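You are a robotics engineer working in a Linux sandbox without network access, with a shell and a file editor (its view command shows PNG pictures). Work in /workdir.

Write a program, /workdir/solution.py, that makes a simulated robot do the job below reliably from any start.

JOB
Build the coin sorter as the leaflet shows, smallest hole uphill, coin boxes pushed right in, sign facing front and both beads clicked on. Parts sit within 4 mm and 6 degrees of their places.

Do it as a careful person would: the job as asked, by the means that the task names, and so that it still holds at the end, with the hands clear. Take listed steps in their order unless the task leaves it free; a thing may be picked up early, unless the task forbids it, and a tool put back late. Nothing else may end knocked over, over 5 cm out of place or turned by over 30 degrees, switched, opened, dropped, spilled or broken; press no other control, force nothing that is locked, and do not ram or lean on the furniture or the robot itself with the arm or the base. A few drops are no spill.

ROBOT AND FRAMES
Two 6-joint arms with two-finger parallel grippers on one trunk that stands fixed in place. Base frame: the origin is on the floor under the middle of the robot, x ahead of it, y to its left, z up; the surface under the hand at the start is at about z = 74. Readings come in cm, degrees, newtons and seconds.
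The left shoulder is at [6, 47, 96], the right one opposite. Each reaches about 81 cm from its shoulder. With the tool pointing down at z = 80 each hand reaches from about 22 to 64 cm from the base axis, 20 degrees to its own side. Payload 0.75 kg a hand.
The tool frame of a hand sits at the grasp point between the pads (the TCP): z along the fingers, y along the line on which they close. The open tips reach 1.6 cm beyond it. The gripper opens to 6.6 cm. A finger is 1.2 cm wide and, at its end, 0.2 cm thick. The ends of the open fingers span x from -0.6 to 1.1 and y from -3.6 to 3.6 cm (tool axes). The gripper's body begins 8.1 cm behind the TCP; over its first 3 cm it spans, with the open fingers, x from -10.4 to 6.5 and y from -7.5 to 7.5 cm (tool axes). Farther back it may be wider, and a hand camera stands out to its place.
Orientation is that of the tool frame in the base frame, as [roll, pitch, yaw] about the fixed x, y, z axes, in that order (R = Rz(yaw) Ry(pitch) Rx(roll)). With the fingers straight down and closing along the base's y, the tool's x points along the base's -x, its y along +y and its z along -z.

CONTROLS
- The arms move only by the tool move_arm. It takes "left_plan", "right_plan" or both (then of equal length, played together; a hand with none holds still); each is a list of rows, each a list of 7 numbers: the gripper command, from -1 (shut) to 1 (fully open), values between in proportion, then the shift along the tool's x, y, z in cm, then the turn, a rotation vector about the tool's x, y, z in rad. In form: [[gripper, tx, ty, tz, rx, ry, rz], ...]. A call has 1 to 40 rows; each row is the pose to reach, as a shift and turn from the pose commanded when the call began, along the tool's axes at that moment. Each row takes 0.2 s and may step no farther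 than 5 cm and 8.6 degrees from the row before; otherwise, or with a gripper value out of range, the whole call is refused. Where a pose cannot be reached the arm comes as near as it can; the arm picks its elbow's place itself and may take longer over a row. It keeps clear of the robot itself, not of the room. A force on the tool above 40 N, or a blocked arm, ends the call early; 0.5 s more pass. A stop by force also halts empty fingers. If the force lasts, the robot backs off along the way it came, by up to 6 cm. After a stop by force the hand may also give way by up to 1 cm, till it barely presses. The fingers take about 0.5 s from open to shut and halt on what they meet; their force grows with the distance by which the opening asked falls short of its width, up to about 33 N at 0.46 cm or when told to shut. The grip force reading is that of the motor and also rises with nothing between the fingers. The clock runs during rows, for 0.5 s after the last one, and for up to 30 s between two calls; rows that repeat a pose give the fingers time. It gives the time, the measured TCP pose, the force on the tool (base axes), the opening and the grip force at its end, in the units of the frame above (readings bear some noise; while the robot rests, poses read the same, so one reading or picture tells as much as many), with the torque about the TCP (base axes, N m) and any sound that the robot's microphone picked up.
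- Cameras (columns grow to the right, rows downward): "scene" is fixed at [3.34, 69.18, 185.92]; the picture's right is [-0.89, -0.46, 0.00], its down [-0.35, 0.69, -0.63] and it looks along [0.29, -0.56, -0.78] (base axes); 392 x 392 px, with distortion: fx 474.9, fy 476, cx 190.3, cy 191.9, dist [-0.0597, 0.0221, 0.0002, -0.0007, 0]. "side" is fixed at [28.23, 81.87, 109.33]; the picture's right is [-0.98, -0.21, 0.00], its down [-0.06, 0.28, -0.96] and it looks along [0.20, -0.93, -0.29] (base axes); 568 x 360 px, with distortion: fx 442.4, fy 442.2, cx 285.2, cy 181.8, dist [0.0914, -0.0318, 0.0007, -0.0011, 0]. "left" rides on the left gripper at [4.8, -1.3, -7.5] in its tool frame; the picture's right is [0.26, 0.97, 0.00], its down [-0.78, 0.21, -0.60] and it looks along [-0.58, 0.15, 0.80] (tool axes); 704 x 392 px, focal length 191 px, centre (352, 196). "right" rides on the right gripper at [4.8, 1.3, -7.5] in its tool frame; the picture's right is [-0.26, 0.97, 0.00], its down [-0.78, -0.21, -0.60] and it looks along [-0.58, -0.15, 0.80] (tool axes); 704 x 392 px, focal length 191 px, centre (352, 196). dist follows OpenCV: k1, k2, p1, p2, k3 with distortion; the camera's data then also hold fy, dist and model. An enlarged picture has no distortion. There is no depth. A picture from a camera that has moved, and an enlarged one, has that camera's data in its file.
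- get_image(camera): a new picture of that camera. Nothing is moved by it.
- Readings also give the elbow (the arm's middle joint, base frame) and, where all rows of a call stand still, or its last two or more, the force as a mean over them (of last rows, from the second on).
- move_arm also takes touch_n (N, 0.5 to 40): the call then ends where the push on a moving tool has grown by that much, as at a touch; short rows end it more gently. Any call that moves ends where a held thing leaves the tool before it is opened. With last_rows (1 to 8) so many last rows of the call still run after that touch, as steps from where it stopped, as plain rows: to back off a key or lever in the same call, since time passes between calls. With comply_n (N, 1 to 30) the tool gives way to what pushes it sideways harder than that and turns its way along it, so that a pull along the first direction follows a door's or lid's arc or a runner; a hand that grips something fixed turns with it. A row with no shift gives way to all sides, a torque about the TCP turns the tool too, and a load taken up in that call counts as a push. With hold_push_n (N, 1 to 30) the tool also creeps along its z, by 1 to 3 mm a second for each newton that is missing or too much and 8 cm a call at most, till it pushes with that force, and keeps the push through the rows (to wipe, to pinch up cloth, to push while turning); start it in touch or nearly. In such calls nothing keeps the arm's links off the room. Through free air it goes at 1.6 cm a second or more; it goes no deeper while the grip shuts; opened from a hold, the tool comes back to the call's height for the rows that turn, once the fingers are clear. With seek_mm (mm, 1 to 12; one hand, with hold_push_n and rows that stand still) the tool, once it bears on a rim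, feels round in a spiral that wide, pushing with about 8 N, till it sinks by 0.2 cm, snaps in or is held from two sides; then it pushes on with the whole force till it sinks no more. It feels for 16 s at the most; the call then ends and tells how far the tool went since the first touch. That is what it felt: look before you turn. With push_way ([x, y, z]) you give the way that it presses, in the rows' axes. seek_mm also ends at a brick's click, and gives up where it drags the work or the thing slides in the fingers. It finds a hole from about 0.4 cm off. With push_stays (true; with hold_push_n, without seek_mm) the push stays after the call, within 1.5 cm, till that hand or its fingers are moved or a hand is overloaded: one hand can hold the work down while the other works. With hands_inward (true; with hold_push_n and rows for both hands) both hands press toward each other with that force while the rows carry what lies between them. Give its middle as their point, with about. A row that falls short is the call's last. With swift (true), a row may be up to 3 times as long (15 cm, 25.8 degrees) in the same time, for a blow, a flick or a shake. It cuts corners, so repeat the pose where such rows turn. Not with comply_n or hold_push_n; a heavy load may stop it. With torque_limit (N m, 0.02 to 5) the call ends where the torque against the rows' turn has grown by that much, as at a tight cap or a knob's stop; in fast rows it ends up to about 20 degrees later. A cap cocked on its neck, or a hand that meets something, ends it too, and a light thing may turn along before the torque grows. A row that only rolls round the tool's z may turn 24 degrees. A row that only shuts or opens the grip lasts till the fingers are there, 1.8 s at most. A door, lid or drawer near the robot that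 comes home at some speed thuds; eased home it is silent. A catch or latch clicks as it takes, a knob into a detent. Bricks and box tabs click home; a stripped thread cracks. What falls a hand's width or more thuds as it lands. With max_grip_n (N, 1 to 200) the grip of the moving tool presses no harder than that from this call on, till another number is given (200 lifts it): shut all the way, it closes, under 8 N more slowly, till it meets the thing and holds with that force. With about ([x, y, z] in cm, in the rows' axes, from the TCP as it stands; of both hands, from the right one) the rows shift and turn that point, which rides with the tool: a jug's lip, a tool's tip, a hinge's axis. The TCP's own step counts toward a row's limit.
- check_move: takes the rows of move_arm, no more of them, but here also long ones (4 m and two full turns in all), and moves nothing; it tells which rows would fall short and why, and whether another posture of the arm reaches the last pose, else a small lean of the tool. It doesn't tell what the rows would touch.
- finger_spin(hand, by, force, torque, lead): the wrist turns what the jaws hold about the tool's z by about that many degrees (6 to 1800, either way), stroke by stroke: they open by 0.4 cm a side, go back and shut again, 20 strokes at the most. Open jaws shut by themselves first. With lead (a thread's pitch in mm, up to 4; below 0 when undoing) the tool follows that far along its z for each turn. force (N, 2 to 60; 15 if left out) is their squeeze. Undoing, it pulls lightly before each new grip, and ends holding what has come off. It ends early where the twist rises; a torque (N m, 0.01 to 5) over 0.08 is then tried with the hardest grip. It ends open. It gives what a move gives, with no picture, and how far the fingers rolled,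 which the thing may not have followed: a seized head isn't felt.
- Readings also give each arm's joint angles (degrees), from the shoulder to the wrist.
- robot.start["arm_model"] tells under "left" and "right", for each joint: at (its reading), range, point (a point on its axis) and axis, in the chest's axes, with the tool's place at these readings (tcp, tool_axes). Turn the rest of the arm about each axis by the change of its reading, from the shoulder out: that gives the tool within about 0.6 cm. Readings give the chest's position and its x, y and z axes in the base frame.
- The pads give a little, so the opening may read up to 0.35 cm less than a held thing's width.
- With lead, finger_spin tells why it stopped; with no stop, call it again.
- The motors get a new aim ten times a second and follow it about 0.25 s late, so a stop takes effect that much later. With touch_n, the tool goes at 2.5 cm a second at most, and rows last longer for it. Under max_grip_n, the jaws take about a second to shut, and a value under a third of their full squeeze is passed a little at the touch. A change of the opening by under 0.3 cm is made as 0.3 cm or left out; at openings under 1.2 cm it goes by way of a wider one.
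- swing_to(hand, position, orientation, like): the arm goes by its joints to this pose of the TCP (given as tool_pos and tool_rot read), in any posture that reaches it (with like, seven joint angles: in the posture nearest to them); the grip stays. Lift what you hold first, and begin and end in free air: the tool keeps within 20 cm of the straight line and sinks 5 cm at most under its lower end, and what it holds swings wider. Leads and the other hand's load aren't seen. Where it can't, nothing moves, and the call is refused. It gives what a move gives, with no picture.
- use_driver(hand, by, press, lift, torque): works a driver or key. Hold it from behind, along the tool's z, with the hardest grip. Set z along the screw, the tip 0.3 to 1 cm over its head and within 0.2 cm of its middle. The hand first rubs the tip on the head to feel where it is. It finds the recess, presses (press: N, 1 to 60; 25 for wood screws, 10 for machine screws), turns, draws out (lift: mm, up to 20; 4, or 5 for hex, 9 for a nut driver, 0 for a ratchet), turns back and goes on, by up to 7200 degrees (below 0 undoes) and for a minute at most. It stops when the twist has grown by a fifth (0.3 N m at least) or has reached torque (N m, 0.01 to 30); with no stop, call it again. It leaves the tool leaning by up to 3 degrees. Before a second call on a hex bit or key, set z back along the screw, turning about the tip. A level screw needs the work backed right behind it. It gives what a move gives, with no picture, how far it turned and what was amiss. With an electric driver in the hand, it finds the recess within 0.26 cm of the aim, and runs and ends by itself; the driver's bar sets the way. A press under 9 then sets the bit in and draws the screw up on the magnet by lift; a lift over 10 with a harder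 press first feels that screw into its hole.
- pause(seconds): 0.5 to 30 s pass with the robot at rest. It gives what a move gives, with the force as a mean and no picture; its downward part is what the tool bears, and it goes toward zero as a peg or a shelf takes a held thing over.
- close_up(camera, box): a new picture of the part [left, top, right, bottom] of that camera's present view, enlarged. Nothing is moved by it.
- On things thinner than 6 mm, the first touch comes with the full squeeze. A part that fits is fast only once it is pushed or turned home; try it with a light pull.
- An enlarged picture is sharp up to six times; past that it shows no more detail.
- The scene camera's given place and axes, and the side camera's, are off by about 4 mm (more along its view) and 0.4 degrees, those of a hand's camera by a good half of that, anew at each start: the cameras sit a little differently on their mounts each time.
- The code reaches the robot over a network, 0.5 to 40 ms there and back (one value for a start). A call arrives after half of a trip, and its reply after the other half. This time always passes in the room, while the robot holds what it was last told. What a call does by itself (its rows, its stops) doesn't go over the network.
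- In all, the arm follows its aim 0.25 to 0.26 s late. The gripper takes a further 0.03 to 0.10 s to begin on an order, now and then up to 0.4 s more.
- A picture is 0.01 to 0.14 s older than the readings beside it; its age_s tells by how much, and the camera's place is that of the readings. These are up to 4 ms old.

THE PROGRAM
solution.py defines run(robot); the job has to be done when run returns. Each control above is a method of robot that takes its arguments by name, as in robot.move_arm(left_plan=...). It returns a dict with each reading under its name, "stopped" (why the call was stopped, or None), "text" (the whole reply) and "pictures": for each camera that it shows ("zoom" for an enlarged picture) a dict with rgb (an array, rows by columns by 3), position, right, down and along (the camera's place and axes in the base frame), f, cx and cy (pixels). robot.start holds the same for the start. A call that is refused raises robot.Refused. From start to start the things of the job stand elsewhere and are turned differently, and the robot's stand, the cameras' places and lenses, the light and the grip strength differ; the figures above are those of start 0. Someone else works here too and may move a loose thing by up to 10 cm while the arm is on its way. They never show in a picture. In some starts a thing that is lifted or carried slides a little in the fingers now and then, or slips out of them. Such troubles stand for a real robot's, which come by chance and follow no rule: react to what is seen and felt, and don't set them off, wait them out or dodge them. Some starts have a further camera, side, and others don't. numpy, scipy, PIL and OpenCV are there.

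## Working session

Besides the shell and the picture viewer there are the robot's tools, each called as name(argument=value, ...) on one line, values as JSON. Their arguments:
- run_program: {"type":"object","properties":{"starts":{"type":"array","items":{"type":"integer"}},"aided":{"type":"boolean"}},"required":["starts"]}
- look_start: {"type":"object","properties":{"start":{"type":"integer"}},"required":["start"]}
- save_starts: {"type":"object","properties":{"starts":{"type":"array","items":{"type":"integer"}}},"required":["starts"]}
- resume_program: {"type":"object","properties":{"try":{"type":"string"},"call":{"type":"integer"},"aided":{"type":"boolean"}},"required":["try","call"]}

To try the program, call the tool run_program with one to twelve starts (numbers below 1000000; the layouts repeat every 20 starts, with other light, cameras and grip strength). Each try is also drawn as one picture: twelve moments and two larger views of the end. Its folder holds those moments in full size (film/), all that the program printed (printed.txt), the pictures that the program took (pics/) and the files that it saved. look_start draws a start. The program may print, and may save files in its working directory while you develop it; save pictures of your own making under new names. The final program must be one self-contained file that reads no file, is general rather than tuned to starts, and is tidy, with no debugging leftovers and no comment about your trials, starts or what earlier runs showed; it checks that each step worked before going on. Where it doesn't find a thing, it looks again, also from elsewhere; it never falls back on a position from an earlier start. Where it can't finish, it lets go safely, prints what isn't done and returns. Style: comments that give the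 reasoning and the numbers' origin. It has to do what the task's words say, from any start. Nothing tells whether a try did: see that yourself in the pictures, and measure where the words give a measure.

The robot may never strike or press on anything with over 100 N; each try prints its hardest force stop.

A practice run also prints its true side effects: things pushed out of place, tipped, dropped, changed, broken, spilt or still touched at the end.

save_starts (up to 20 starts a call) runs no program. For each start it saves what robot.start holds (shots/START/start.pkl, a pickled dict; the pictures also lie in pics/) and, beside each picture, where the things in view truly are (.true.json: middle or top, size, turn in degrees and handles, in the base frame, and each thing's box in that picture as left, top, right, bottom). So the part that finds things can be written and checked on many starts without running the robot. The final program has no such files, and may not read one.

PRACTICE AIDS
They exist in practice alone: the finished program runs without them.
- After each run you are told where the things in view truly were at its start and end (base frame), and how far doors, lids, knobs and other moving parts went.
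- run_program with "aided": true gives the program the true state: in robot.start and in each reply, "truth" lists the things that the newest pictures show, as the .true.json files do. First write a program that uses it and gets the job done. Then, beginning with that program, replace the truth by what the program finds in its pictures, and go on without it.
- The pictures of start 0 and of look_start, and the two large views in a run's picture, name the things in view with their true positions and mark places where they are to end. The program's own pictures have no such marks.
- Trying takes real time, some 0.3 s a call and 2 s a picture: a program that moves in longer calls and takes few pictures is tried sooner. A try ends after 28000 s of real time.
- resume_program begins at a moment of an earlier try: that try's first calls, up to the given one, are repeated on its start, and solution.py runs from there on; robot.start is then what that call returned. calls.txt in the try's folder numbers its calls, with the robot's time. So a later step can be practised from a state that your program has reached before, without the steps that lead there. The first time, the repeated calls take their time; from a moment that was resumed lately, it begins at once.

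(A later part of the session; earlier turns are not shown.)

```bash
cd /workdir && cat src/70_work.py
```

```text
# --------------------------------------------------------------------------------------
# The work: taking a part, setting it in under the other hand's camera, and checking it.
# --------------------------------------------------------------------------------------

PEG_ROOM = 0.24                               # the radius of the sign's holes less that of the posts' pegs
ALONG_PADS = np.array([1, 0, 1, 0, 1, 0])     # the parts of a twist (tool axes) that shut fingers leave free
MISHAPS = 5                                   # so many are put up with for one part
# The fingers taper by 11 degrees, so at this lean their underside is level. It bears on the bead 2 cm from their tips.
ON_TOP = shift(z=BEAD_HEIGHT) @ turn("y", -79) @ DOWN @ shift(-1.26, 0, 0.4)


class Worker(Planner):
    # ---- taking hold

    def locate(self, arm, thing):
        """Finds, from one picture, where a hand truly is and how a thing stands on its tray or on the board."""
        support = thing.chain()[-1]
        sight = self.sight(arm, self.on(support), apply(thing.world(), thing.shape.points), 4 + 2 * arm.strangeness())
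        self.bearing(arm, support, sight)
        fit = Fit([sight], {arm.hand: slack(0.2, 0.4), thing: slack((0.08, 0.08, 0.03), 1.0)}).refine(8)
        self.report("locate " + thing.name, fit)
        arm.sighted()
        return fit

    def approach(self, arm, thing, grip, wary):
        """Brings the open fingers round a thing, looking twice on the way in. wary: mind its neighbours too."""
        for back in (2.5, 0):
            fit = self.locate(arm, thing)
            if fit.agreement([thing])[0] < 0.5 or thing in self.parts and not self.is_seen(thing, fit, 0.5):
                fit.undo()
                raise Trouble(f"the {thing.name} is not where it was")
            for other in self.on(thing.chain()[-1])[1:]:
                share, total = fit.agreement([other])
                if wary and other.loose() and total > 60 and share < 0.35:
                    raise Trouble(f"the {other.name} is not where it was")
            arm.move(thing.world() @ grip @ shift(z=-back), step=0.8, learn=0.5)
        hold = thing.world() @ grip
        arm.settle(hold, PINCH, (0.2, 0.08, 0.2), hold[:3, :3], tries=4)
        dbg("pinch miss", arm.miss(hold, PINCH) @ hold[:3, :3])
        if norm(arm.miss(hold, PINCH)) > 0.6:
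            raise Trouble(f"the hand does not get to the {thing.name}")

    def pinch(self, arm, thing, grip, how, wary=True):
        """Shuts the fingers on a thing, with the tool at a pose given in the thing's frame."""
        self.make_way(arm, [thing.world() @ grip @ shift(z=-back) for back in (0, BACK)])
        arm.set_opening(how.width + how.gap)
        self.travel(arm, thing.world() @ grip @ shift(z=-BACK))
        outside = arm.hand.world()
        try:
            self.approach(arm, thing, grip, wary)
            arm.shut(how.squeeze)
            dbg("opening", arm.opening)
            if not how.fits(arm.opening):
                raise Trouble(f"the fingers did not shut on the {thing.name}")
        except Trouble:
            arm.set_opening(how.width + how.gap)
            arm.move(outside)
            raise

    def let_go(self, arm, how):
        arm.move(arm.hand.world())   # with no push left in the joints, the hand stays put as it opens
        arm.held = None
        arm.set_opening(how.width + how.gap)
        arm.move(arm.hand.world() @ shift(z=-BACK), step=0.8)

    def shift_board(self, place):
        """Slides the empty board over the table by the socket of its right post."""
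        arm, board = self.right, self.board
        grip = grip_pose(SOCKET.points[0], SOCKET.leans[0])
        self.pinch(arm, board, grip, SOCKET)
        arm.move(place @ grip, step=0.6)
        board.local = place.copy()
        self.let_go(arm, SOCKET)
        # The trays have stayed, so they tell the board's shift from the hand's error.
        sight = self.sight(arm, [board, self.right_tray, self.left_tray])
        fit = Fit([sight], {board: slack((1, 1, 0), (0, 0, 8)), arm.hand: slack(0.3, 0.6)}).search([board])
        self.report("board moved", fit)
        if fit.agreement([board])[0] < 0.5 or norm(difference(board.local, place) / slack(1, 4)) > 1:
            raise Trouble("the board did not follow the hand")
        arm.sighted()

    def take(self, plan, part, wary):
        arm, source = plan.arm, plan.source
        part.local, part.how = source.local.copy(), plan.how
        self.make_way(arm, [source.stop() @ part.world() @ plan.grip])
        self.pinch(arm, part, plan.grip, part.how, wary)
        # The fingers centre the part between them and turn it flat against their faces.
        arm.pads.local, arm.held, arm.plan = shift(*PINCH), part, plan
        slip = to_twist(inv(arm.pads.world()) @ part.world() @ plan.grip @ shift(*PINCH))
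        part.parent, part.local = arm.pads, from_twist(slip * ALONG_PADS) @ inv(plan.grip @ shift(*PINCH))
        self.draw_out(arm, source, arm.hand.world())

    def draw_out(self, arm, spot, inside):
        """Takes the held part out to a spot's first stop. inside: the hand's pose with the part right in."""
        if any(spot.aside):
            arm.move(shift(*spot.outward(spot.engage + HOVER / 2)) @ inside, step=0.6)
        arm.move(spot.stop() @ inside, step=0.6)

    # ---- setting in

    def stations(self, arm, part, spot, poses):
        """Where the idle hand is to watch the way in from, clear of the working hand's poses.

        One view tells depth poorly, so a second one is sought that looks from a direction as unlike as may be.
        """
        entry = shift(*spot.outward(spot.engage)) @ spot.world()
        eye, room, tip = arm.other, swept(arm, poses), apply(entry, part.how.tip)
        details, distances = [apply(entry, point) for point in part.how.details], (30, 36, 44, 52)
        for elevations, visible in (((50, 40, 60, 30), details), ((40, 30, 50, 60), ()))[not details:]:
            first = self.station(eye, tip, arm.side * np.array([50, 65, 35, 80]), elevations, distances, 20, room, visible)
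            if first is not None:
                break
        else:
            if spot.support is not self.board and spot.engage <= LYING:
                return []   # for merely laying a part on a tray, the hand's own camera will do
            raise Trouble(f"the {eye.name} hand finds no place to watch from")
        middle = apply(entry, part.shape.middle)
        taken = abs(np.arctan2(*(tip - (first @ eye.camera.local)[:3, 3])[1::-1])) / DEG
        for azimuth in sorted(range(5, 100, 10), key=lambda azimuth: -abs(azimuth - taken))[:6]:
            second = self.station(eye, middle, [arm.side * azimuth], (30, 40, 20, 55), distances, 20, room)
            if second is not None:
                dbg("stations", [(T @ eye.camera.local)[:3, 3] - tip for T in (first, second)])
                return [first, second]
        return [first]

    def watch(self, arm, part, spot, stations):
        """Pictures of a part at its spot: the other hand's from each station, and last this hand's own.

        Gives them with the slack of all frames but the part's.
        """
        region = np.vstack([apply(T, part.shape.points) for T in (part.world(), spot.world())])
        others = [thing for thing in self.on(spot.support) if thing is not part]
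        eye, counted, sights, free = arm.other, others + [part], [], {}
        for station in sorted(stations, key=lambda T: norm(difference(T, eye.hand.world()))):
            self.stand_at(eye, station)
            seen = [self.sight(eye, counted, region, 3 + 2 * eye.strangeness())]
            self.bearing(eye, spot.support, seen[0])
            seen += [self.sight(eye, counted, apply(part.world(), [point]), 4) for point in part.how.details]
            free[self.kept(eye, seen)] = slack(0.2, 0.4)
            sights += seen
        # Any touch may have tipped a post over to the other side of its socket, so each is searched for from upright.
        for post in others[1:]:
            if post.how.kind == "post":
                post.lay(post.spot)
                Fit([(*sight[:2], [post]) for sight in sights], {post: slack(*post.how.play)}).search([post], keep=1)
        strange = arm.strangeness()
        sights.append(self.sight(arm, counted, region, 3 + 2 * strange))
        free[arm.hand] = slack(0.15 + 0.75 * strange, 0.3 + 2 * strange)
        free.update({other: slack(*other.how.play) for other in others[1:]})
        return sights, free

    def look_at_work(self, arm, part, spot, stations, doubt):
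        """Fits both hands and the part in the fingers to pictures from both hands.

        doubt: 1 where the part may have moved in the fingers since it was last seen, less where it has had little cause.
        """
        if not part.how.fits(arm.opening):
            raise Trouble(f"the {part.name} is no longer between the fingers")
        sights, free = self.watch(arm, part, spot, stations)

        def fit_with(sights, free, slide, swing):
            """A part can slide and swing along the pads, but it stays flat between them."""
            flat = shift(*PINCH) @ from_twist(to_twist(shift(*-PINCH) @ arm.pads.local) * ALONG_PADS)
            return Fit(sights, {**free, arm.pads: slack((slide, 0.06, slide), (0.7, swing, 0.7))}, {arm.pads: flat})

        fit = fit_with(sights, free, 0.2 * doubt, 2 * doubt).refine(8)
        if doubt >= 1 or fit.agreement([part])[0] < 0.68:
            # The hand may be off, or the part may have moved farther between the fingers, or both.
            fit.undo()
            moved = [(view, drawn, counted if view.camera is arm.camera else [part]) for view, drawn, counted in sights]
            for swing in (7, 20):
                rough = fit_with(moved, {arm.hand: free[arm.hand]}, 0.5, swing)
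                for frames in ([arm.hand], [arm.hand, arm.pads], [arm.pads]):
                    rough.search(frames, keep=2)
                self.report("search " + part.name, rough)
                if rough.agreement([part])[0] > 0.6:
                    break
            fit = fit_with(sights, free, 0.2, 2).refine(8)
        self.report("work " + part.name, fit)
        if fit.agreement([part])[0] < 0.5:
            raise Trouble(f"the {part.name} is not seen in the fingers")
        arm.sighted()

    def leans(self):
        """How far the tips of the left and of the right post lie from over their sockets."""
        return [(apply(post.local, (0, 0, POST_LENGTH)) - post.home.local[:3, 3]) * [1, 1, 0]
                for post in self.parts if post.how.kind == "post"]

    def goal(self, part, spot, short=0.0):
        """The pose in the room of a part that is so far short of a spot, on its way in.

        The beads and the sign go by where the posts' tips are; on its way down, the sign draws the posts upright.
        """
        target = spot.local
        if part.how.kind == "bead" and same_place(spot, part.home):
            target = shift(*self.leans()[int(target[1, 3] < 0)]) @ target
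        if part.how.kind == "sign" and same_place(spot, part.home):
            left, right = np.array(self.leans()) * min(short / (spot.engage - spot.ledge), 1)
            target = nudged(target, np.r_[(left + right) / 2, 0, 0, (right - left)[0] / (2 * POST_Y)])
        return shift(*spot.outward(short)) @ spot.support.world() @ target

    def hand_at(self, arm, spot, short=0.0):
        """The hand's pose that has the held part so far short of a spot."""
        return self.goal(arm.held, spot, short) @ inv(arm.held.world()) @ arm.hand.world()

    def short_of(self, part, spot):
        """How far a part's tip still has to go."""
        tip = part.how.tip
        return (apply(part.world(), tip) - apply(self.goal(part, spot), tip)) @ spot.outward(1)

    def steady(self, arm, spot, T):
        """Brings the hand to a pose, as exactly as the held part needs it for going into a spot."""
        how = arm.held.how
        points = apply(inv(arm.hand.world()) @ arm.held.world(), how.details or how.tip)
        arm.settle(T, points, how.within, spot.support.world()[:3, :3], tries=12)
        dbg("settled", *arm.miss(T, points) @ spot.support.world()[:3, :3], *(self.leans() if spot.ledge else ()))

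    def line_up(self, arm, spot, stations, rim, aside=np.eye(4)):
        """Looks at the held part just short of a rim that lies so far out from a spot, and sets it right over it."""
        arm.move(self.hand_at(arm, spot, rim + 0.5), step=0.5, learn=0.5)
        self.look_at_work(arm, arm.held, spot, stations, 0.5)
        self.steady(arm, spot, aside @ self.hand_at(arm, spot, rim + 0.25))

    def thread(self, arm, sign, spot, stations):
        """Lowers the sign over the posts' pegs, to just above their shoulders. False where it rests on a tip."""
        if self.short_of(sign, spot) > spot.engage - 0.3:
            self.line_up(arm, spot, stations, spot.engage)
        over = self.hand_at(arm, spot, spot.engage - spot.ledge + 0.3)
        arm.move(over, step=0.35)
        dbg(" peg", arm.miss(over, PINCH))
        if self.short_of(sign, spot) > spot.engage - 0.15:
            return False
        # The holes have under 1 mm of room round the posts. If these splay, the one that leans more is pushed up.
        (_, left, _), (_, right, _) = self.leans()
        if abs(left - right) > 0.1:
            push = -np.sign(left + right) * (PEG_ROOM + abs(left - right) / 2)
            dbg(" splay", left, right, push)
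            self.steady(arm, spot, shift(*push * spot.support.world()[:3, 1]) @ over)
        return True

    def enter(self, arm, part, spot, stations, aside):
        """Lines the held part up and slides it in. False where it meets a rim instead.

        The joints give way, so a part that is held up stays short of its aim, and presses with a few newtons only.
        """
        if spot.ledge and not self.thread(arm, part, spot, stations):
            return False
        rim = spot.engage - spot.ledge
        self.line_up(arm, spot, stations, rim, aside)
        for n, short in enumerate(np.linspace(max(rim - 0.5, 0), 0, int(rim / 1.4) + 1 + (rim > 0.5))):
            trail = arm.trail
            arm.move(aside @ self.hand_at(arm, spot, short), step=0.35, learn=0.4)
            dbg(" in", round(short, 2), arm.miss(self.hand_at(arm, spot, short), apply(inv(arm.hand.world()) @ part.world(), part.how.tip)) @ spot.support.world()[:3, :3])
            allowed = short + (0.45 if n else 0.33)
            # A long way in is watched as it goes. Once in, a part that seems held up is looked at before it is drawn out.
            if rim > 4 and n % 2 == 0 and short > 0 or n and self.short_of(part, spot) > allowed:
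                self.look_at_work(arm, part, spot, stations, 0.5)
            if self.short_of(part, spot) > allowed:
                arm.trail = trail   # this miss was no fault of the command
                return False
        return True

    def seat(self, arm, spot):
        """Carries the held part to a spot, sets it in, lets go and looks whether it sits."""
        part, how = arm.held, arm.held.how
        inside = self.hand_at(arm, spot)
        poses = [spot.stop() @ inside, self.hand_at(arm, spot, spot.engage), inside, inside @ shift(z=-BACK)]
        self.make_way(arm, poses)
        self.travel(arm, poses[0])
        stations = self.stations(arm, part, spot, poses)
        watched = stations if how.details else stations[:1]
        # A part that has swung in the fingers is first set straight, well short of the way in.
        for _ in range(4):
            self.look_at_work(arm, part, spot, watched, 1)
            stop = spot.stop() @ self.hand_at(arm, spot)
            if norm(difference(stop, arm.hand.world())[3:]) < 2.5 * DEG:
                break
            arm.move(stop, step=0.5, learn=0.5)
        # Where it meets the rim, it is tried again with both views, then also a little to each side.
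        crosswise = sorted(np.argsort(np.abs(spot.way))[:2], key=lambda axis: how.within[axis])
        across = (spot.support.world()[:3, :3] * how.within)[:, crosswise]
        try:
            for offsets in ((0, 0), (0, 0), (3, 0), (-3, 0), (0, 2), (0, -2), (3, 2), (-3, -2), (3, -2), (-3, 2)):
                aside = shift(*across @ offsets)
                if self.enter(arm, part, spot, watched, aside) or self.clicked(part):
                    break
                watched = stations
            else:
                raise Trouble(f"the {part.name} does not go in")
            arm.press(aside @ self.hand_at(arm, spot), -spot.outward(how.push))
            self.look_at_work(arm, part, spot, watched, 1)
            dbg("seen", tw(difference(inv(spot.support.world()) @ part.world(), spot.local)))
            if self.short_of(part, spot) > 0.3:
                raise Trouble(f"the {part.name} does not go right in")
        except Trouble:
            if not self.clicked(part):
                if how.fits(arm.opening):
                    self.draw_out(arm, spot, self.hand_at(arm, spot))
                raise
        reached = self.goal(part, spot)
        part.lay(spot)
        part.put(reached)
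        self.let_go(arm, how)
        self.check(arm, part, watched)
        if how.kind == "bead" and same_place(spot, part.home) and not self.clicked(part):
            self.click_on(part)

    def clicked(self, part):
        """Whether a bead was heard to click on. It must then not be pulled at again, for its post would come along."""
        return part.how.kind == "bead" and bool(self.sounds)

    def click_on(self, part):
        """Presses on a bead, with shut fingers laid level on its top, until it is heard to click.

        Between the pads it slips before it clicks, and from under a fingertip it escapes, since the post has play.
        """
        spot = part.spot
        obstacles = self.obstacles(self.right, but=part, other_arm=False)
        cost, arm, side = min(((self.end_cost(arm, part.how, obstacles, spot.turned(t), ON_TOP), arm, spot.turned(t))
                               for arm in self.arms for t in ROUND), key=lambda option: option[0])
        if cost == np.inf:
            raise Trouble(f"no arm can press on the {part.name}")

        def over(height):
            return pose(part.world()[:3, 3] + spot.outward(height), side.world()[:3, :3]) @ ON_TOP

        poses = [over(3), over(0)]
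        dbg("click_on", arm.name, arm.joints_for(poses[1]) / DEG)
        self.make_way(arm, poses)
        arm.set_opening(0)
        self.travel(arm, poses[0])
        stations = self.stations(arm, part, spot, poses)[:1]
        self.look_at(arm, part, stations)
        for _ in range(3):
            arm.move(over(1), step=0.6, learn=0.5)
            self.look_at(arm, part, stations)
            arm.settle(over(0.3), (0, 0, 0), 0.15)
            touch = over(0)
            with suppress(Trouble):   # the robot's own stop on force may end it
                for force in range(3, 32, 2):   # push fits are said to take up to 25 N
                    arm.press(touch, -spot.outward(force))
                    dbg("press", force, tw(difference(arm.hand.world(), touch)), "force", arm.robot.last[arm.name + "_wrist_force"], arm.opening)
                    if self.clicked(part) or norm(arm.miss(touch, (0, 0, 0))) > 1.5:
                        break
            arm.move(over(1.5), step=0.6)
            if self.clicked(part):
                return
        raise Trouble(f"the {part.name} does not click")

    def look_at(self, arm, part, stations):
        """Fits a part that has been let go to pictures from both hands. Gives the share of its edges that are seen."""
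        sights, free = self.watch(arm, part, part.spot, stations)
        self.bearing(arm, part.spot.support, sights[-1])
        fit = Fit(sights, {**free, part: slack((0.08, 0.08, 0.03), 1.0)}).refine(8)
        self.report("check " + part.name, fit)
        arm.sighted()
        share = fit.agreement([part])[0]
        if share < 0.7:
            elsewhere = Fit([(*sight[:2], [part]) for sight in sights], {part: slack(0.4, 3)}).search([part])
            self.report("elsewhere " + part.name, elsewhere)
            if elsewhere.agreement()[0] < share + 0.15:
                elsewhere.undo()
            share = max(share, elsewhere.agreement()[0])
        return share

    def check(self, arm, part, stations):
        """Makes sure from pictures that a part sits in its spot, within the job's 4 mm and 6 degrees less a margin."""
        share = self.look_at(arm, part, stations)
        off = difference(part.world(), self.goal(part, part.spot))
        off[:3] += np.cross(off[3:], part.world()[:3, :3] @ part.shape.middle)
        dbg("left at", tw(off), share)
        if share < 0.45 or norm(off[:3]) > 0.36 or norm(off[3:]) > 5 * DEG:
            raise Trouble(f"the {part.name} does not sit right")

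    # ---- keeping going

    def holder(self, part):
        return next((arm for arm in self.arms if arm.held is part), None)

    def look_afresh(self, part):
        """After a mishap, finds again what may have been moved."""
        arm = self.holder(part)
        if arm and not part.how.fits(arm.opening):
            # It has slipped out, and is looked for round the nearer end of its way.
            part.lay(min(arm.plan.source, arm.plan.target, key=lambda spot: norm((spot.world() - part.world())[:3, 3])))
            self.let_go(arm, part.how)
            arm = None
        support = arm.plan.target.support if arm else part.spot.support
        if arm:
            self.find_support(arm.other, support, 3)
        else:
            eye = self.left if apply(support.world(), support.shape.middle)[1] > 0 else self.right
            self.park(eye.other)
            self.find_support(eye, support, 4)
            self.take_stock(eye, support)
            if not part.loose():
                part.lay(part.spot)
                sight = self.sight(eye, [part], apply(part.world(), part.shape.points), 5)
                fit = Fit([sight], {part: slack(0.3, 2)}).search([part])
                self.report("again " + part.name, fit)

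    def bring(self, part, next_leg):
        """Carries a part leg by leg, until it is in its place or next_leg has no more to do with it."""
        self.sounds.clear()
        for mishaps in range(MISHAPS + 1):
            try:
                if mishaps:
                    self.look_afresh(part)
                while not part.done:
                    if not self.holder(part):
                        plan = next_leg(part)
                        if plan is None:
                            return
                        dbg("==", part.name, plan.arm.name, "lean", round(np.arccos(-plan.grip[2, 2]) / DEG), apply(plan.grip, PINCH), "to", plan.target.local[:3, 3])
                        self.take(plan, part, wary=mishaps < 2)
                    arm = self.holder(part)
                    self.seat(arm, arm.plan.target)
                    part.done = same_place(part.spot, part.home)
                    checkpoint(self)
                return
            except Trouble as trouble:
                print(f"Mishap: {trouble}.")
                part.done = self.clicked(part)
        raise Trouble(f"the {part.name} could not be brought to its place")

    def prepare(self):
        """Turns boxes the right way round while no sorter is in the hand's way, and lays the board within reach."""
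        for box in self.boxes:
            self.bring(box, self.righting_leg)
        place = self.best_board_place()
        for mishaps in range(MISHAPS + 1 if place is not None else 0):
            try:
                if mishaps:
                    self.find_support(self.right, self.board, 5)
                return self.shift_board(place)
            except Trouble as trouble:
                print(f"Mishap: {trouble}.")

    def inspect(self):
        """A last look at the sorter with each hand. A part that both pictures belie is no longer taken for done."""
        shares = {part: [] for part in self.parts}
        for arm in self.arms:
            self.park(arm.other)
            middle = apply(self.board.world(), (0, 0, 8))
            station = self.station(arm, middle, -arm.side * np.array([25, 40]), (25, 35), (36, 42), 20)
            if station is None:
                continue
            self.stand_at(arm, station)
            points = np.vstack([apply(part.world(), part.shape.points) for part in self.parts])
            sight = self.sight(arm, self.on(self.board), points, 3 + 2 * arm.strangeness())
            self.bearing(arm, self.board, sight)
            fit = Fit([sight], {arm.hand: slack(0.2, 0.4), **{part: slack(*part.how.play) for part in self.parts}}).refine()
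            self.report("inspect", fit)
            for part in self.parts:
                share, total = fit.agreement([part])
                shares[part] += [share] * int(total > 25)
        for part in self.parts:
            part.done = max(shares[part], default=1) > 0.4

    def assemble(self):
        for part in self.parts:
            self.bring(part, self.next_leg)
        self.inspect()
        for box in self.boxes:   # of all parts, only these can still be got at once the sorter stands
            self.bring(box, self.next_leg)

    def put_back(self, arm):
        """Frees a hand after a failure: its part goes back where it came from, or is let go just over that place."""
        part, source = arm.held, arm.plan.source
        with suppress(Trouble):
            self.seat(arm, source)
        if arm.held:
            with suppress(Trouble):
                self.travel(arm, source.stop() @ self.hand_at(arm, source))
                arm.move(self.hand_at(arm, source, source.engage), step=0.5)
            self.let_go(arm, part.how)

    def finish(self):
        for arm in self.arms:
            with suppress(Trouble):
                if arm.held:
                    self.put_back(arm)
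        for arm in self.arms:
            with suppress(Trouble):
                self.park(arm)
        undone = [part.name for part in self.parts if not part.done]
        print("Not done: " + ", ".join(undone) + "." if undone else "The coin sorter is built.")
```

```bash
cd /workdir && cat src/45_arm.py src/48_kit.py
```

```text
class Trouble(Exception):
    """A step did not go as meant; it may be tried again."""


DOWN = turn("y", 180)                 # fingers straight down, closing along y
PINCH = np.array([0.35, 0, 0.9])      # the middle of the patch on which the tapered fingers bear, in tool axes
OPENING = 6.6
STRETCH = 59.4                        # farthest wrist from the shoulder that is planned; the arm ends at 60.6

# From slow sweeps of each joint: how far it trails its command by friction, and its stiffness in N cm per rad.
FRICTION = np.array([0.14, 0.85, 0.38, 0.16, 0.18, 0.15]) * DEG
STIFFNESS = np.array([5.0, 2.1, 5.5, 2.5, 2.5, 0.5]) * 100 / DEG
# How far the joints may truly lie from their readings; together this makes the 2 to 6 degrees that are stated.
JOINT_DOUBT = np.array([0.7, 0.8, 0.8, 2.0, 2.5, 2.0]) * DEG


def grip_pose(point, lean, yaw=0.0):
    """The tool pose that pinches a point. At yaw 0 it closes along y and points down and, by lean, along +x."""
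    return shift(*point) @ turn("z", yaw) @ turn("y", -lean) @ DOWN @ shift(*-PINCH)


def axes_pose(position, *axes):
    return pose(position, Rotation.from_matrix(np.array(axes).T).as_matrix())


class Arm:
    """One arm. It keeps apart the pose that is commanded, the one that is read, and the true one (self.hand)."""

    def __init__(self, robot, name, sounds):
        self.robot, self.name, self.sounds, self.other = robot, name, sounds, None
        self.held = self.plan = None   # the part in the fingers, and where it is going
        self.side = 1 if name == "left" else -1
        start = robot.start
        self.chain = Chain(start["arm_model"][name], axes_pose(start["chest position"], *start["chest axes"]))
        self.hand = Frame(name + " hand", shape=hand_shape(-1.3 * self.side))
        self.fingers = [Frame("finger", self.hand, shape=finger_shape(side)) for side in (-1, 1)]
        self.pads = Frame("pads", self.hand, shift(*PINCH))   # what is held hangs on this frame
        self.links = [Frame("link", shape=plain_block((-3.5, 3.5), (-3.5, 3.5), (-3, 33))) for _ in range(2)]
        self.sightings, self.weights = [], None
        self.read(start)
        picture = start["pictures"][name]
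        camera = axes_pose(picture["position"], picture["right"], picture["down"], picture["along"])
        self.camera = Frame("camera", self.hand, inv(self.reading) @ camera)
        self.wide = View(picture["rgb"], picture["f"], picture["cx"], picture["cy"], self.camera)
        self.grip, self.trail, self.heading = 1.0, np.zeros(6), np.zeros(6)
        self.forget_aim()

    # ---- where the hand truly is

    def read(self, reply):
        turned = Rotation.from_euler("xyz", reply[self.name + "_tool_rot"], degrees=True)
        self.reading = pose(reply[self.name + "_tool_pos"], turned.as_matrix())
        # The joint readings are rounded to 0.1 degree, a millimetre at the hand; the tool's pose is finer.
        coarse = np.array(reply[self.name + "_joint angles"])[self.chain.live] * DEG
        fine = self.chain.solve(self.reading, coarse)
        self.q = coarse if fine is None else fine
        self.opening = reply[self.name + "_grip_width"]
        self.hand.put(nudged(self.reading, self.error(self.q)))
        for finger, side in zip(self.fingers, (-1, 1)):
            finger.local = shift(y=side * self.opening / 2)
        joints = self.chain.forward(self.q)[2][[1, 2, 4]]
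        for link, a, b in zip(self.links, joints, joints[1:]):
            link.put(pose(a, Rotation.align_vectors([b - a], [[0, 0, 1]])[0].as_matrix()))

    def kinship(self, q, J):
        """How the hand's error at posture q goes together with that at each sighting (a Gaussian process)."""
        postures, jacobians = (np.array([s[k] for s in self.sightings]) for k in (0, 1))
        alike = np.exp(-np.sum((postures - q) ** 2, 1) / (2 * 0.6 ** 2))[:, None, None]
        joints = J * JOINT_DOUBT ** 2 @ jacobians.transpose(0, 2, 1)
        return np.hstack((0.75 + 0.25 * alike) * joints + alike * np.diag(slack(0.3, 0.4) ** 2))

    def error(self, q):
        """The twist from the read to the true pose at posture q, as the sightings so far suggest."""
        return self.kinship(q, self.chain.forward(q)[1]) @ self.weights if self.sightings else np.zeros(6)

    def sighted(self):
        """Takes the hand's pose, just fitted to a picture, as true. The newest sighting is met exactly."""
        self.sightings = [s for s in self.sightings if norm(s[0] - self.q) > 8 * DEG][-30:]
        self.sightings.append((self.q, self.chain.forward(self.q)[1], difference(self.hand.world(), self.reading)))
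        noise = np.r_[np.tile(slack(0.15, 0.25), len(self.sightings) - 1), slack(0.005, 0.01)]
        K = np.vstack([self.kinship(q, J) for q, J, _ in self.sightings]) + np.diag(noise ** 2)
        self.weights = np.linalg.solve(K, np.concatenate([s[2] for s in self.sightings]))

    def strangeness(self):
        """From 0 at a posture that was sighted to 1 at one that is 30 degrees or more from all of them."""
        return min([norm(s[0] - self.q) / (30 * DEG) for s in self.sightings] + [1])

    def true_pose(self, q):
        return nudged(self.chain.forward(q)[0], self.error(q))

    def joints_for(self, T, near=None):
        """The joint readings at which the hand is truly at T, or None."""
        q = self.chain.posture(T) if near is None else near
        for _ in range(2):
            q = None if q is None else self.chain.solve(nudged(T, -self.error(q)), q)
        return q

    # ---- moving

    def friction_and_sag(self, q):
        """The shoulder's friction and sag grow with the hand's distance from it (measured at 30 and 52 cm)."""
        beyond = norm((self.chain.forward(q)[0][:3, 3] - self.chain.shoulder)[:2]) - 30
        shoulder = np.array([0, DEG, 0, 0, 0, 0])
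        return FRICTION + 0.014 * beyond * shoulder, -(0.5 + 0.02 * beyond) * shoulder

    def forget_aim(self):
        """At the start and after a stop, the commanded pose is only known to be one that holds the arm here."""
        self.aim_q = self.q + self.friction_and_sag(self.q)[1]
        self.aim, self.trail = self.chain.forward(self.aim_q)[0], np.zeros(6)

    def send(self, poses, **options):
        """Plays commanded poses as rows, with further rows between them where a step would be too long."""
        steps, last = [], self.aim
        for T in poses:
            gap = difference(T, last)
            count = int(max(norm(gap[:3]) / 4.5, norm(gap[3:]) / (7.5 * DEG))) + 1
            steps += [nudged(last, gap * k / count) for k in range(1, count + 1)]
            last = T
        for first in range(0, len(steps), 20):   # 20 rows turn by 150 degrees at most, so their vectors stay unique
            rows = [[self.grip, *to_twist(inv(self.aim) @ T).tolist()] for T in steps[first:first + 20]]
            try:
                reply = self.robot.move_arm(**{self.name + "_plan": rows}, **options)
            except self.robot.Refused as refusal:
                raise Trouble(f"a move was refused: {refusal}") from refusal
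            self.aim = steps[first:first + 20][-1]
            self.read(reply)
            self.other.read(reply)
            self.sounds.update(sound for sound in ("snap", "click") if sound in reply["text"])
            if reply["stopped"]:
                self.forget_aim()
                raise Trouble(f"the {self.name} arm was stopped: {reply['stopped']}")

    def follow(self, path, learn=0.0):
        """Goes through joint readings, each joint being led by its friction in the way that it is to move.

        learn: how much of the miss at the end is put down to the command; only for moves through free air.
        """
        poses, reached = [], self.q
        for n, q in enumerate(path):
            friction, sag = self.friction_and_sag(q)
            moves = np.abs(q - reached) > 0.04 * DEG
            self.heading = np.where(moves, np.sign(q - reached), 0.6 * np.sign(self.heading))
            lead = sag + self.trail + friction * self.heading
            if n == 0:   # the friction is taken up before anything is to move
                poses.append(self.chain.forward(reached + lead)[0])
            reached = np.where(moves, q, reached)
            self.aim_q = q + lead
            poses.append(self.chain.forward(self.aim_q)[0])
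        self.send(poses + poses[-1:])
        miss = path[-1] - self.q
        self.trail = self.trail + learn * np.where((np.abs(self.heading) == 1) | (np.abs(miss) > 0.1 * DEG), miss, 0)

    def press(self, T, force):
        """Bears on something at the true pose T with a force (N, base axes).

        The joints are springs of unlike stiffness, so a command that is merely too deep would also push sideways.
        Each joint is instead wound up by just its share of the force.
        """
        q = self.line(T, 5)[-1]
        friction, sag = self.friction_and_sag(q)
        wound = self.chain.forward(q)[1][:3].T @ force / STIFFNESS
        aim = q + sag + self.trail + wound + np.clip(3 * wound, -friction, friction)
        poses = [self.chain.forward(self.aim_q + share * (aim - self.aim_q))[0] for share in (0.33, 0.67, 1, 1)]
        self.aim_q = aim
        self.send(poses)

    def line(self, T, step, start=None):
        """Joint readings along the straight line from the hand's true pose to T."""
        start, q, path = self.hand.world() if start is None else start, self.q, []
        gap = difference(T, start)
        count = int(max(norm(gap[:3]), norm(gap[3:]) * 25) / step) + 1
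        for k in range(1, count + 1):
            q = self.joints_for(nudged(start, gap * k / count), q)
            if q is None:
                raise Trouble(f"the {self.name} arm cannot reach")
            path.append(q)
        return path

    def move(self, T, step=1.0, **how):
        self.follow(self.line(T, step), **how)

    def miss(self, T, point):
        """How far a point (tool axes) lies from where the hand's pose T would put it, along the base axes."""
        return apply(self.hand.world(), point) - apply(T, point)

    def settle(self, T, point, within, axes=np.eye(3), tries=8):
        """Brings a point (tool axes) to where the pose T puts it, within so much along each of the axes' columns.

        A move lands with a scatter of about half a millimetre, so it is repeated until one lands well.
        """
        for _ in range(tries):
            if (np.all(np.abs(self.miss(T, point) @ axes) < within)
                    and norm(difference(T, self.hand.world())[3:]) < 0.6 * DEG):
                return
            self.move(T, learn=0.45)

    def set_opening(self, width, **options):
        self.grip = float(np.clip(2 * width / OPENING - 1, -1, 1))
        self.send([self.aim] * 2, **options)

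    def shut(self, squeeze):
        self.set_opening(0, max_grip_n=squeeze)
        for _ in range(4):   # under a limit the fingers shut slowly
            before = self.opening
            self.send([self.aim])
            if abs(self.opening - before) < 0.03:
                break

    # ---- looking

    def picture(self, points=None, margin=0.0):
        """A picture from the hand's camera: the whole, or enlarged round some points with a margin in cm."""
        size = np.array([self.wide.width, self.wide.height])
        if points is not None:
            seen = apply(inv(self.camera.world()), points)
            pixels, rim = self.wide.project(seen), margin * self.wide.f / np.maximum(seen[:, 2:], 3)
            low, high = np.clip((pixels - rim).min(0), 0, size), np.clip((pixels + rim).max(0), 0, size)
            share = max(np.max((high - low) / size), 1 / 6)   # there is no more detail past six times
        if points is None or share > 0.8:
            picture = self.robot.get_image(camera=self.name)["pictures"][self.name]
        else:
            corner = np.clip((low + high - share * size) / 2, 0, size - share * size)
            box = np.r_[corner, corner + share * size].astype(int).tolist()
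            picture = self.robot.close_up(camera=self.name, box=box)["pictures"]["zoom"]
        return View(picture["rgb"], picture["f"], picture["cx"], picture["cy"], self.camera)

    def find_camera(self):
        """The camera sits some millimetres off its stated place; the outline of the fingers tells how.

        At a single opening, a finger's inner edge can pass for its outline, so three are fitted together.
        """
        sights = []
        for width in (1.6, 4.0, OPENING):
            self.set_opening(width)
            fingers = [Frame("finger", self.hand, finger.local, finger.shape) for finger in self.fingers]
            sights.append((self.picture(), fingers, fingers))
        stated = self.camera.local.copy()
        fit = Fit(sights, {self.camera: slack(0.25, 0.25)}).search([self.camera], keep=6)
        dbg("camera", tw(difference(self.camera.local, stated)), fit.agreement())
        if fit.agreement()[0] < 0.7:
            self.camera.local = stated
        return fit.agreement()[0] >= 0.7
# --------------------------------------------------------------------------------------
# Where each part is packed, where it belongs, and how it is handled.
# --------------------------------------------------------------------------------------

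ROUND = tuple(range(0, 360, 15))
LYING = 1.0   # a part that merely lies somewhere is lowered on to its place from this height
HOVER = 1.8   # room round a part at its first stop: in a posture not yet sighted, the hand may be over 1 cm off


@dataclass
class Spot:
    """A place for a part on a tray or on the board."""
    support: Frame
    local: np.ndarray
    engage: float = 0.3         # how far from there the part first meets what guides or holds it
    way: tuple = (0, 0, -1)     # the way in
    aside: tuple = (0, 0, 0)    # a part comes and goes this far to the side, away from a close neighbour
    ledge: float = 0.0          # so much farther in, the way gets narrower still

    def world(self):
        return self.support.world() @ self.local

    def outward(self, distance):
        return -distance * self.support.world()[:3, :3] @ self.way

    def stop(self):
        """The shift from the spot to where a part stops first on coming, and last on going."""
        return shift(*self.outward(self.engage + HOVER) + self.support.world()[:3, :3] @ self.aside)

    def turned(self, degrees):
        return replace(self, local=self.local @ turn("z", degrees))


@dataclass
class Handling:
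    kind: str
    width: float                # between the fingers
    points: list                # where it may be pinched, best first
    leans: tuple                # how far the tool may lean from the vertical, best first
    yaw: float                  # 0: the fingers close along the part's y; 90: along its x
    turns: tuple                # turns about z that leave it the same
    tip: tuple                  # the point that goes in first
    within: tuple               # how near that point has to be to the way in, along the board's x, y and z
    push: float = 4.0           # newtons with which it is pressed home
    gap: float = 2.4            # how much wider than the part the fingers open
    squeeze: float = 200.0      # newtons of grip at most; 200 is no limit
    details: tuple = ()         # points that the other hand takes enlarged pictures of
    play: tuple = ((0.04, 0.04, 0.015), 0.2)   # cm and degrees by which it may move in its place between two looks

    def fits(self, opening):
        """Whether shut fingers at this opening are on the part. Their pads are said to give by up to 0.35 cm."""
        return self.width - 0.35 < opening < self.width + 0.2


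SOCKET = Handling("socket", 2.2, [(POST_X, -POST_Y, 2.2)], [50], 0, (0,), (0, 0, 0), (0, 0, 0), gap=3.0)


class Part(Frame):
    """how: the way it is to be handled. spare: other ways, only for getting it out of an awkward place on its tray."""

    def __init__(self, name, shape, how, packed, home, paint=None, spare=()):
        super().__init__(name, packed.support, packed.local, shape)
        self.how, self.hows, self.paint = how, [how, *spare], paint
        self.packed, self.home, self.spot, self.done = packed, home, packed, False

    def lay(self, spot):
        self.parent, self.local, self.spot = spot.support, spot.local.copy(), spot

    def loose(self):
        """Whether it just lies on a tray, where it may be moved about, rather than in a holder."""
        return self.parent is not self.home.support and self.parent is self.spot.support and self.spot.engage <= LYING


def kit(left, right, board):
    """All parts in the leaflet's order, from the left and the right tray to the board."""
    how = Handling("wall", CARD, [(0, y, 3.4) for y in (0, -2.5, -5)], range(20, 55, 5), 90, (0, 180),
                   (0, 0, -TAB), (0.03, 0.12, 0.15))
    parts = [Part("stop wall", wall_shape(), how, Spot(right, shift(0, 0, 0.6 + TAB), TAB),
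                  Spot(board, shift(WALL_X, 0, 0), TAB, aside=(-HOVER, 0, 0)))]

    # From right to left, so that the slots that both arms reach stay free for passing ribs on.
    for k, y in ((4, 5), (3, 0), (2, -10), (1, 10), (0, -5)):
        how = Handling("rib", CARD, [(x, 0, rib_top(k) - 2.4) for x in (0, -1.2)], range(25, 60, 5), 0, (0, 180),
                       (0, 0, -TAB), (0.12, 0.03, 0.15))
        parts.append(Part(f"rib {k + 1}", rib_shape(k), how, Spot(left, shift(11, y, 0.6 + TAB), TAB),
                          Spot(board, shift(0, rib_y(k), 0), TAB, aside=(-HOVER, 0, 0))))

    # The ramp lies on the downhill edges of the beds, and its low end is left 1 mm short of the stop.
    how = Handling("ramp", 3.8, [(0, y, 0.45) for y in (0.9, 1.5, -4.0)], range(10, 55, 5), 90, (0,),
                   (0, 0, 0), (0.05, 0.08, 0.15), push=2.0, gap=2.0, squeeze=20.0)
    home = shift(0, 1.78, rib_top(2) - 1 + SLOPE * (1.78 + CARD / 2)) @ turn("x", TILT)
    parts.append(Part("ramp", ramp_shape(), how, Spot(right, shift(-5.5, 0, 1.2), LYING), Spot(board, home, 1.1)))

    how = Handling("rail", CARD, [(0, y, 3.05 + SLOPE * y) for y in (0, -2.6, -5.2, -7.8)], range(20, 60, 5), 90, (0,),
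                   (0, 0, 0), (0.05, 0.08, 0.2), gap=1.8)
    for name, x, side in (("back rail", 10.6, 1), ("front rail", 15.4, -1)):
        parts.append(Part(name, rail_shape(), how, Spot(right, shift(x, -0.85, 4.62), 3.2),
                          Spot(board, shift(side * RAIL_X, 0, rib_top(2) - NOTCH), 2 * NOTCH)))

    how = Handling("block", 4.4, [(0, 0, 1.3)], range(10, 50, 5), 0, (0, 180), (0, 0, 0), (0.05, 0.05, 0.15),
                   push=2.0, gap=1.6, squeeze=20.0)
    parts.append(Part("slot block", block_shape(), how, Spot(left, shift(-11.8, 6, FLOOR) @ turn("z", 90), LYING),
                      Spot(board, shift(0, SEAT_Y, rib_top(2) - NOTCH + SEAT_Z - 0.6), 0.8),
                      spare=[replace(how, leans=(0, -10, -20))]))

    # The boxes are thin and a full grip crushes them. The green one goes first: its place on the tray is the nearest
    # to the right arm. Each comes over the board's edge from above, and enters its bay 4.5 mm above the board: half
    # of the room that the rail leaves in the lowest bay.
    how = Handling("box", 1.8, [(-5.5, 0, 1.7)], range(30, 60, 5), 0, (0,), (4.5, 0, 0), (0.2, 0.05, 0.15),
                   push=1.0, gap=1.4, squeeze=8.0)
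    by_body = [replace(how, width=4.3, points=[(x, 0, 2.3) for x in (0, 3, -2.8)], leans=(0, 10, -10, 20, -20), yaw=yaw,
                       gap=1.8) for yaw in (0, 180)]
    for colour, bay, y in (("green", 2, -10.2), ("blue", 3, 3.4), ("yellow", 1, 10.2), ("red", 0, -3.4)):
        home = Spot(board, shift(WALL_X - CARD / 2 - 4.5, rib_y(bay + 0.5), 0), 9.35, (0.999, 0, -0.048), (0, 0, 1.2))
        packed = Spot(left, shift(-0.4, y, FLOOR), LYING)
        parts.append(Part(colour + " box", box_shape(), how, packed, home, colour, by_body))

    # A post can lean by a degree in its socket, which is 3 mm at its top; the sign and the beads sway with it.
    swaying = (0.15, 0.15, 0.03), 0.7
    how = Handling("post", 0.8, [(0, 0, 15.5), (0, 0, 17)], range(45, 85, 5), 0, ROUND, (0, 0, 0), (0.06, 0.06, 0.2),
                   details=((0, 0, 0),), play=((0.02, 0.02, 0.015), 0.7))
    for name, side in (("left post", 1), ("right post", -1)):
        parts.append(Part(name, post_shape(), how, Spot(right, shift(20.5, -5 * side, FLOOR), 3.4),
                          Spot(board, shift(POST_X, side * POST_Y, 0), 3.4)))

    how = Handling("sign", 1.6, [(0, y, 2.8) for y in (0, -2, -4.5, -5.5)], range(10, 65, 5), 90, (0,),
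                   (0, 0, 0), (0.05, 0.05, 0.15), push=2.0, details=((0, -POST_Y, 0), (0, POST_Y, 0)), play=swaying)
    parts.append(Part("sign", sign_shape(), how, Spot(right, shift(5, 0, FLOOR), LYING),
                      Spot(board, shift(POST_X, 0, COLLAR), POST_LENGTH - COLLAR, ledge=PEG)))

    how = Handling("bead", 1.8, [(0, 0, 1.1)], range(50, 10, -5), 0, ROUND, (0, 0, 0), (0.06, 0.06, 0.15),
                   details=((0, 0, 0),), play=swaying)
    for name, side, y in (("right bead", -1, -9), ("left bead", 1, -3)):
        home = Spot(board, shift(POST_X, side * POST_Y, POST_LENGTH - PEG), PEG)
        parts.append(Part(name, bead_shape(), how, Spot(left, shift(-11.8, y, FLOOR), LYING), home, "red"))
    return parts
```

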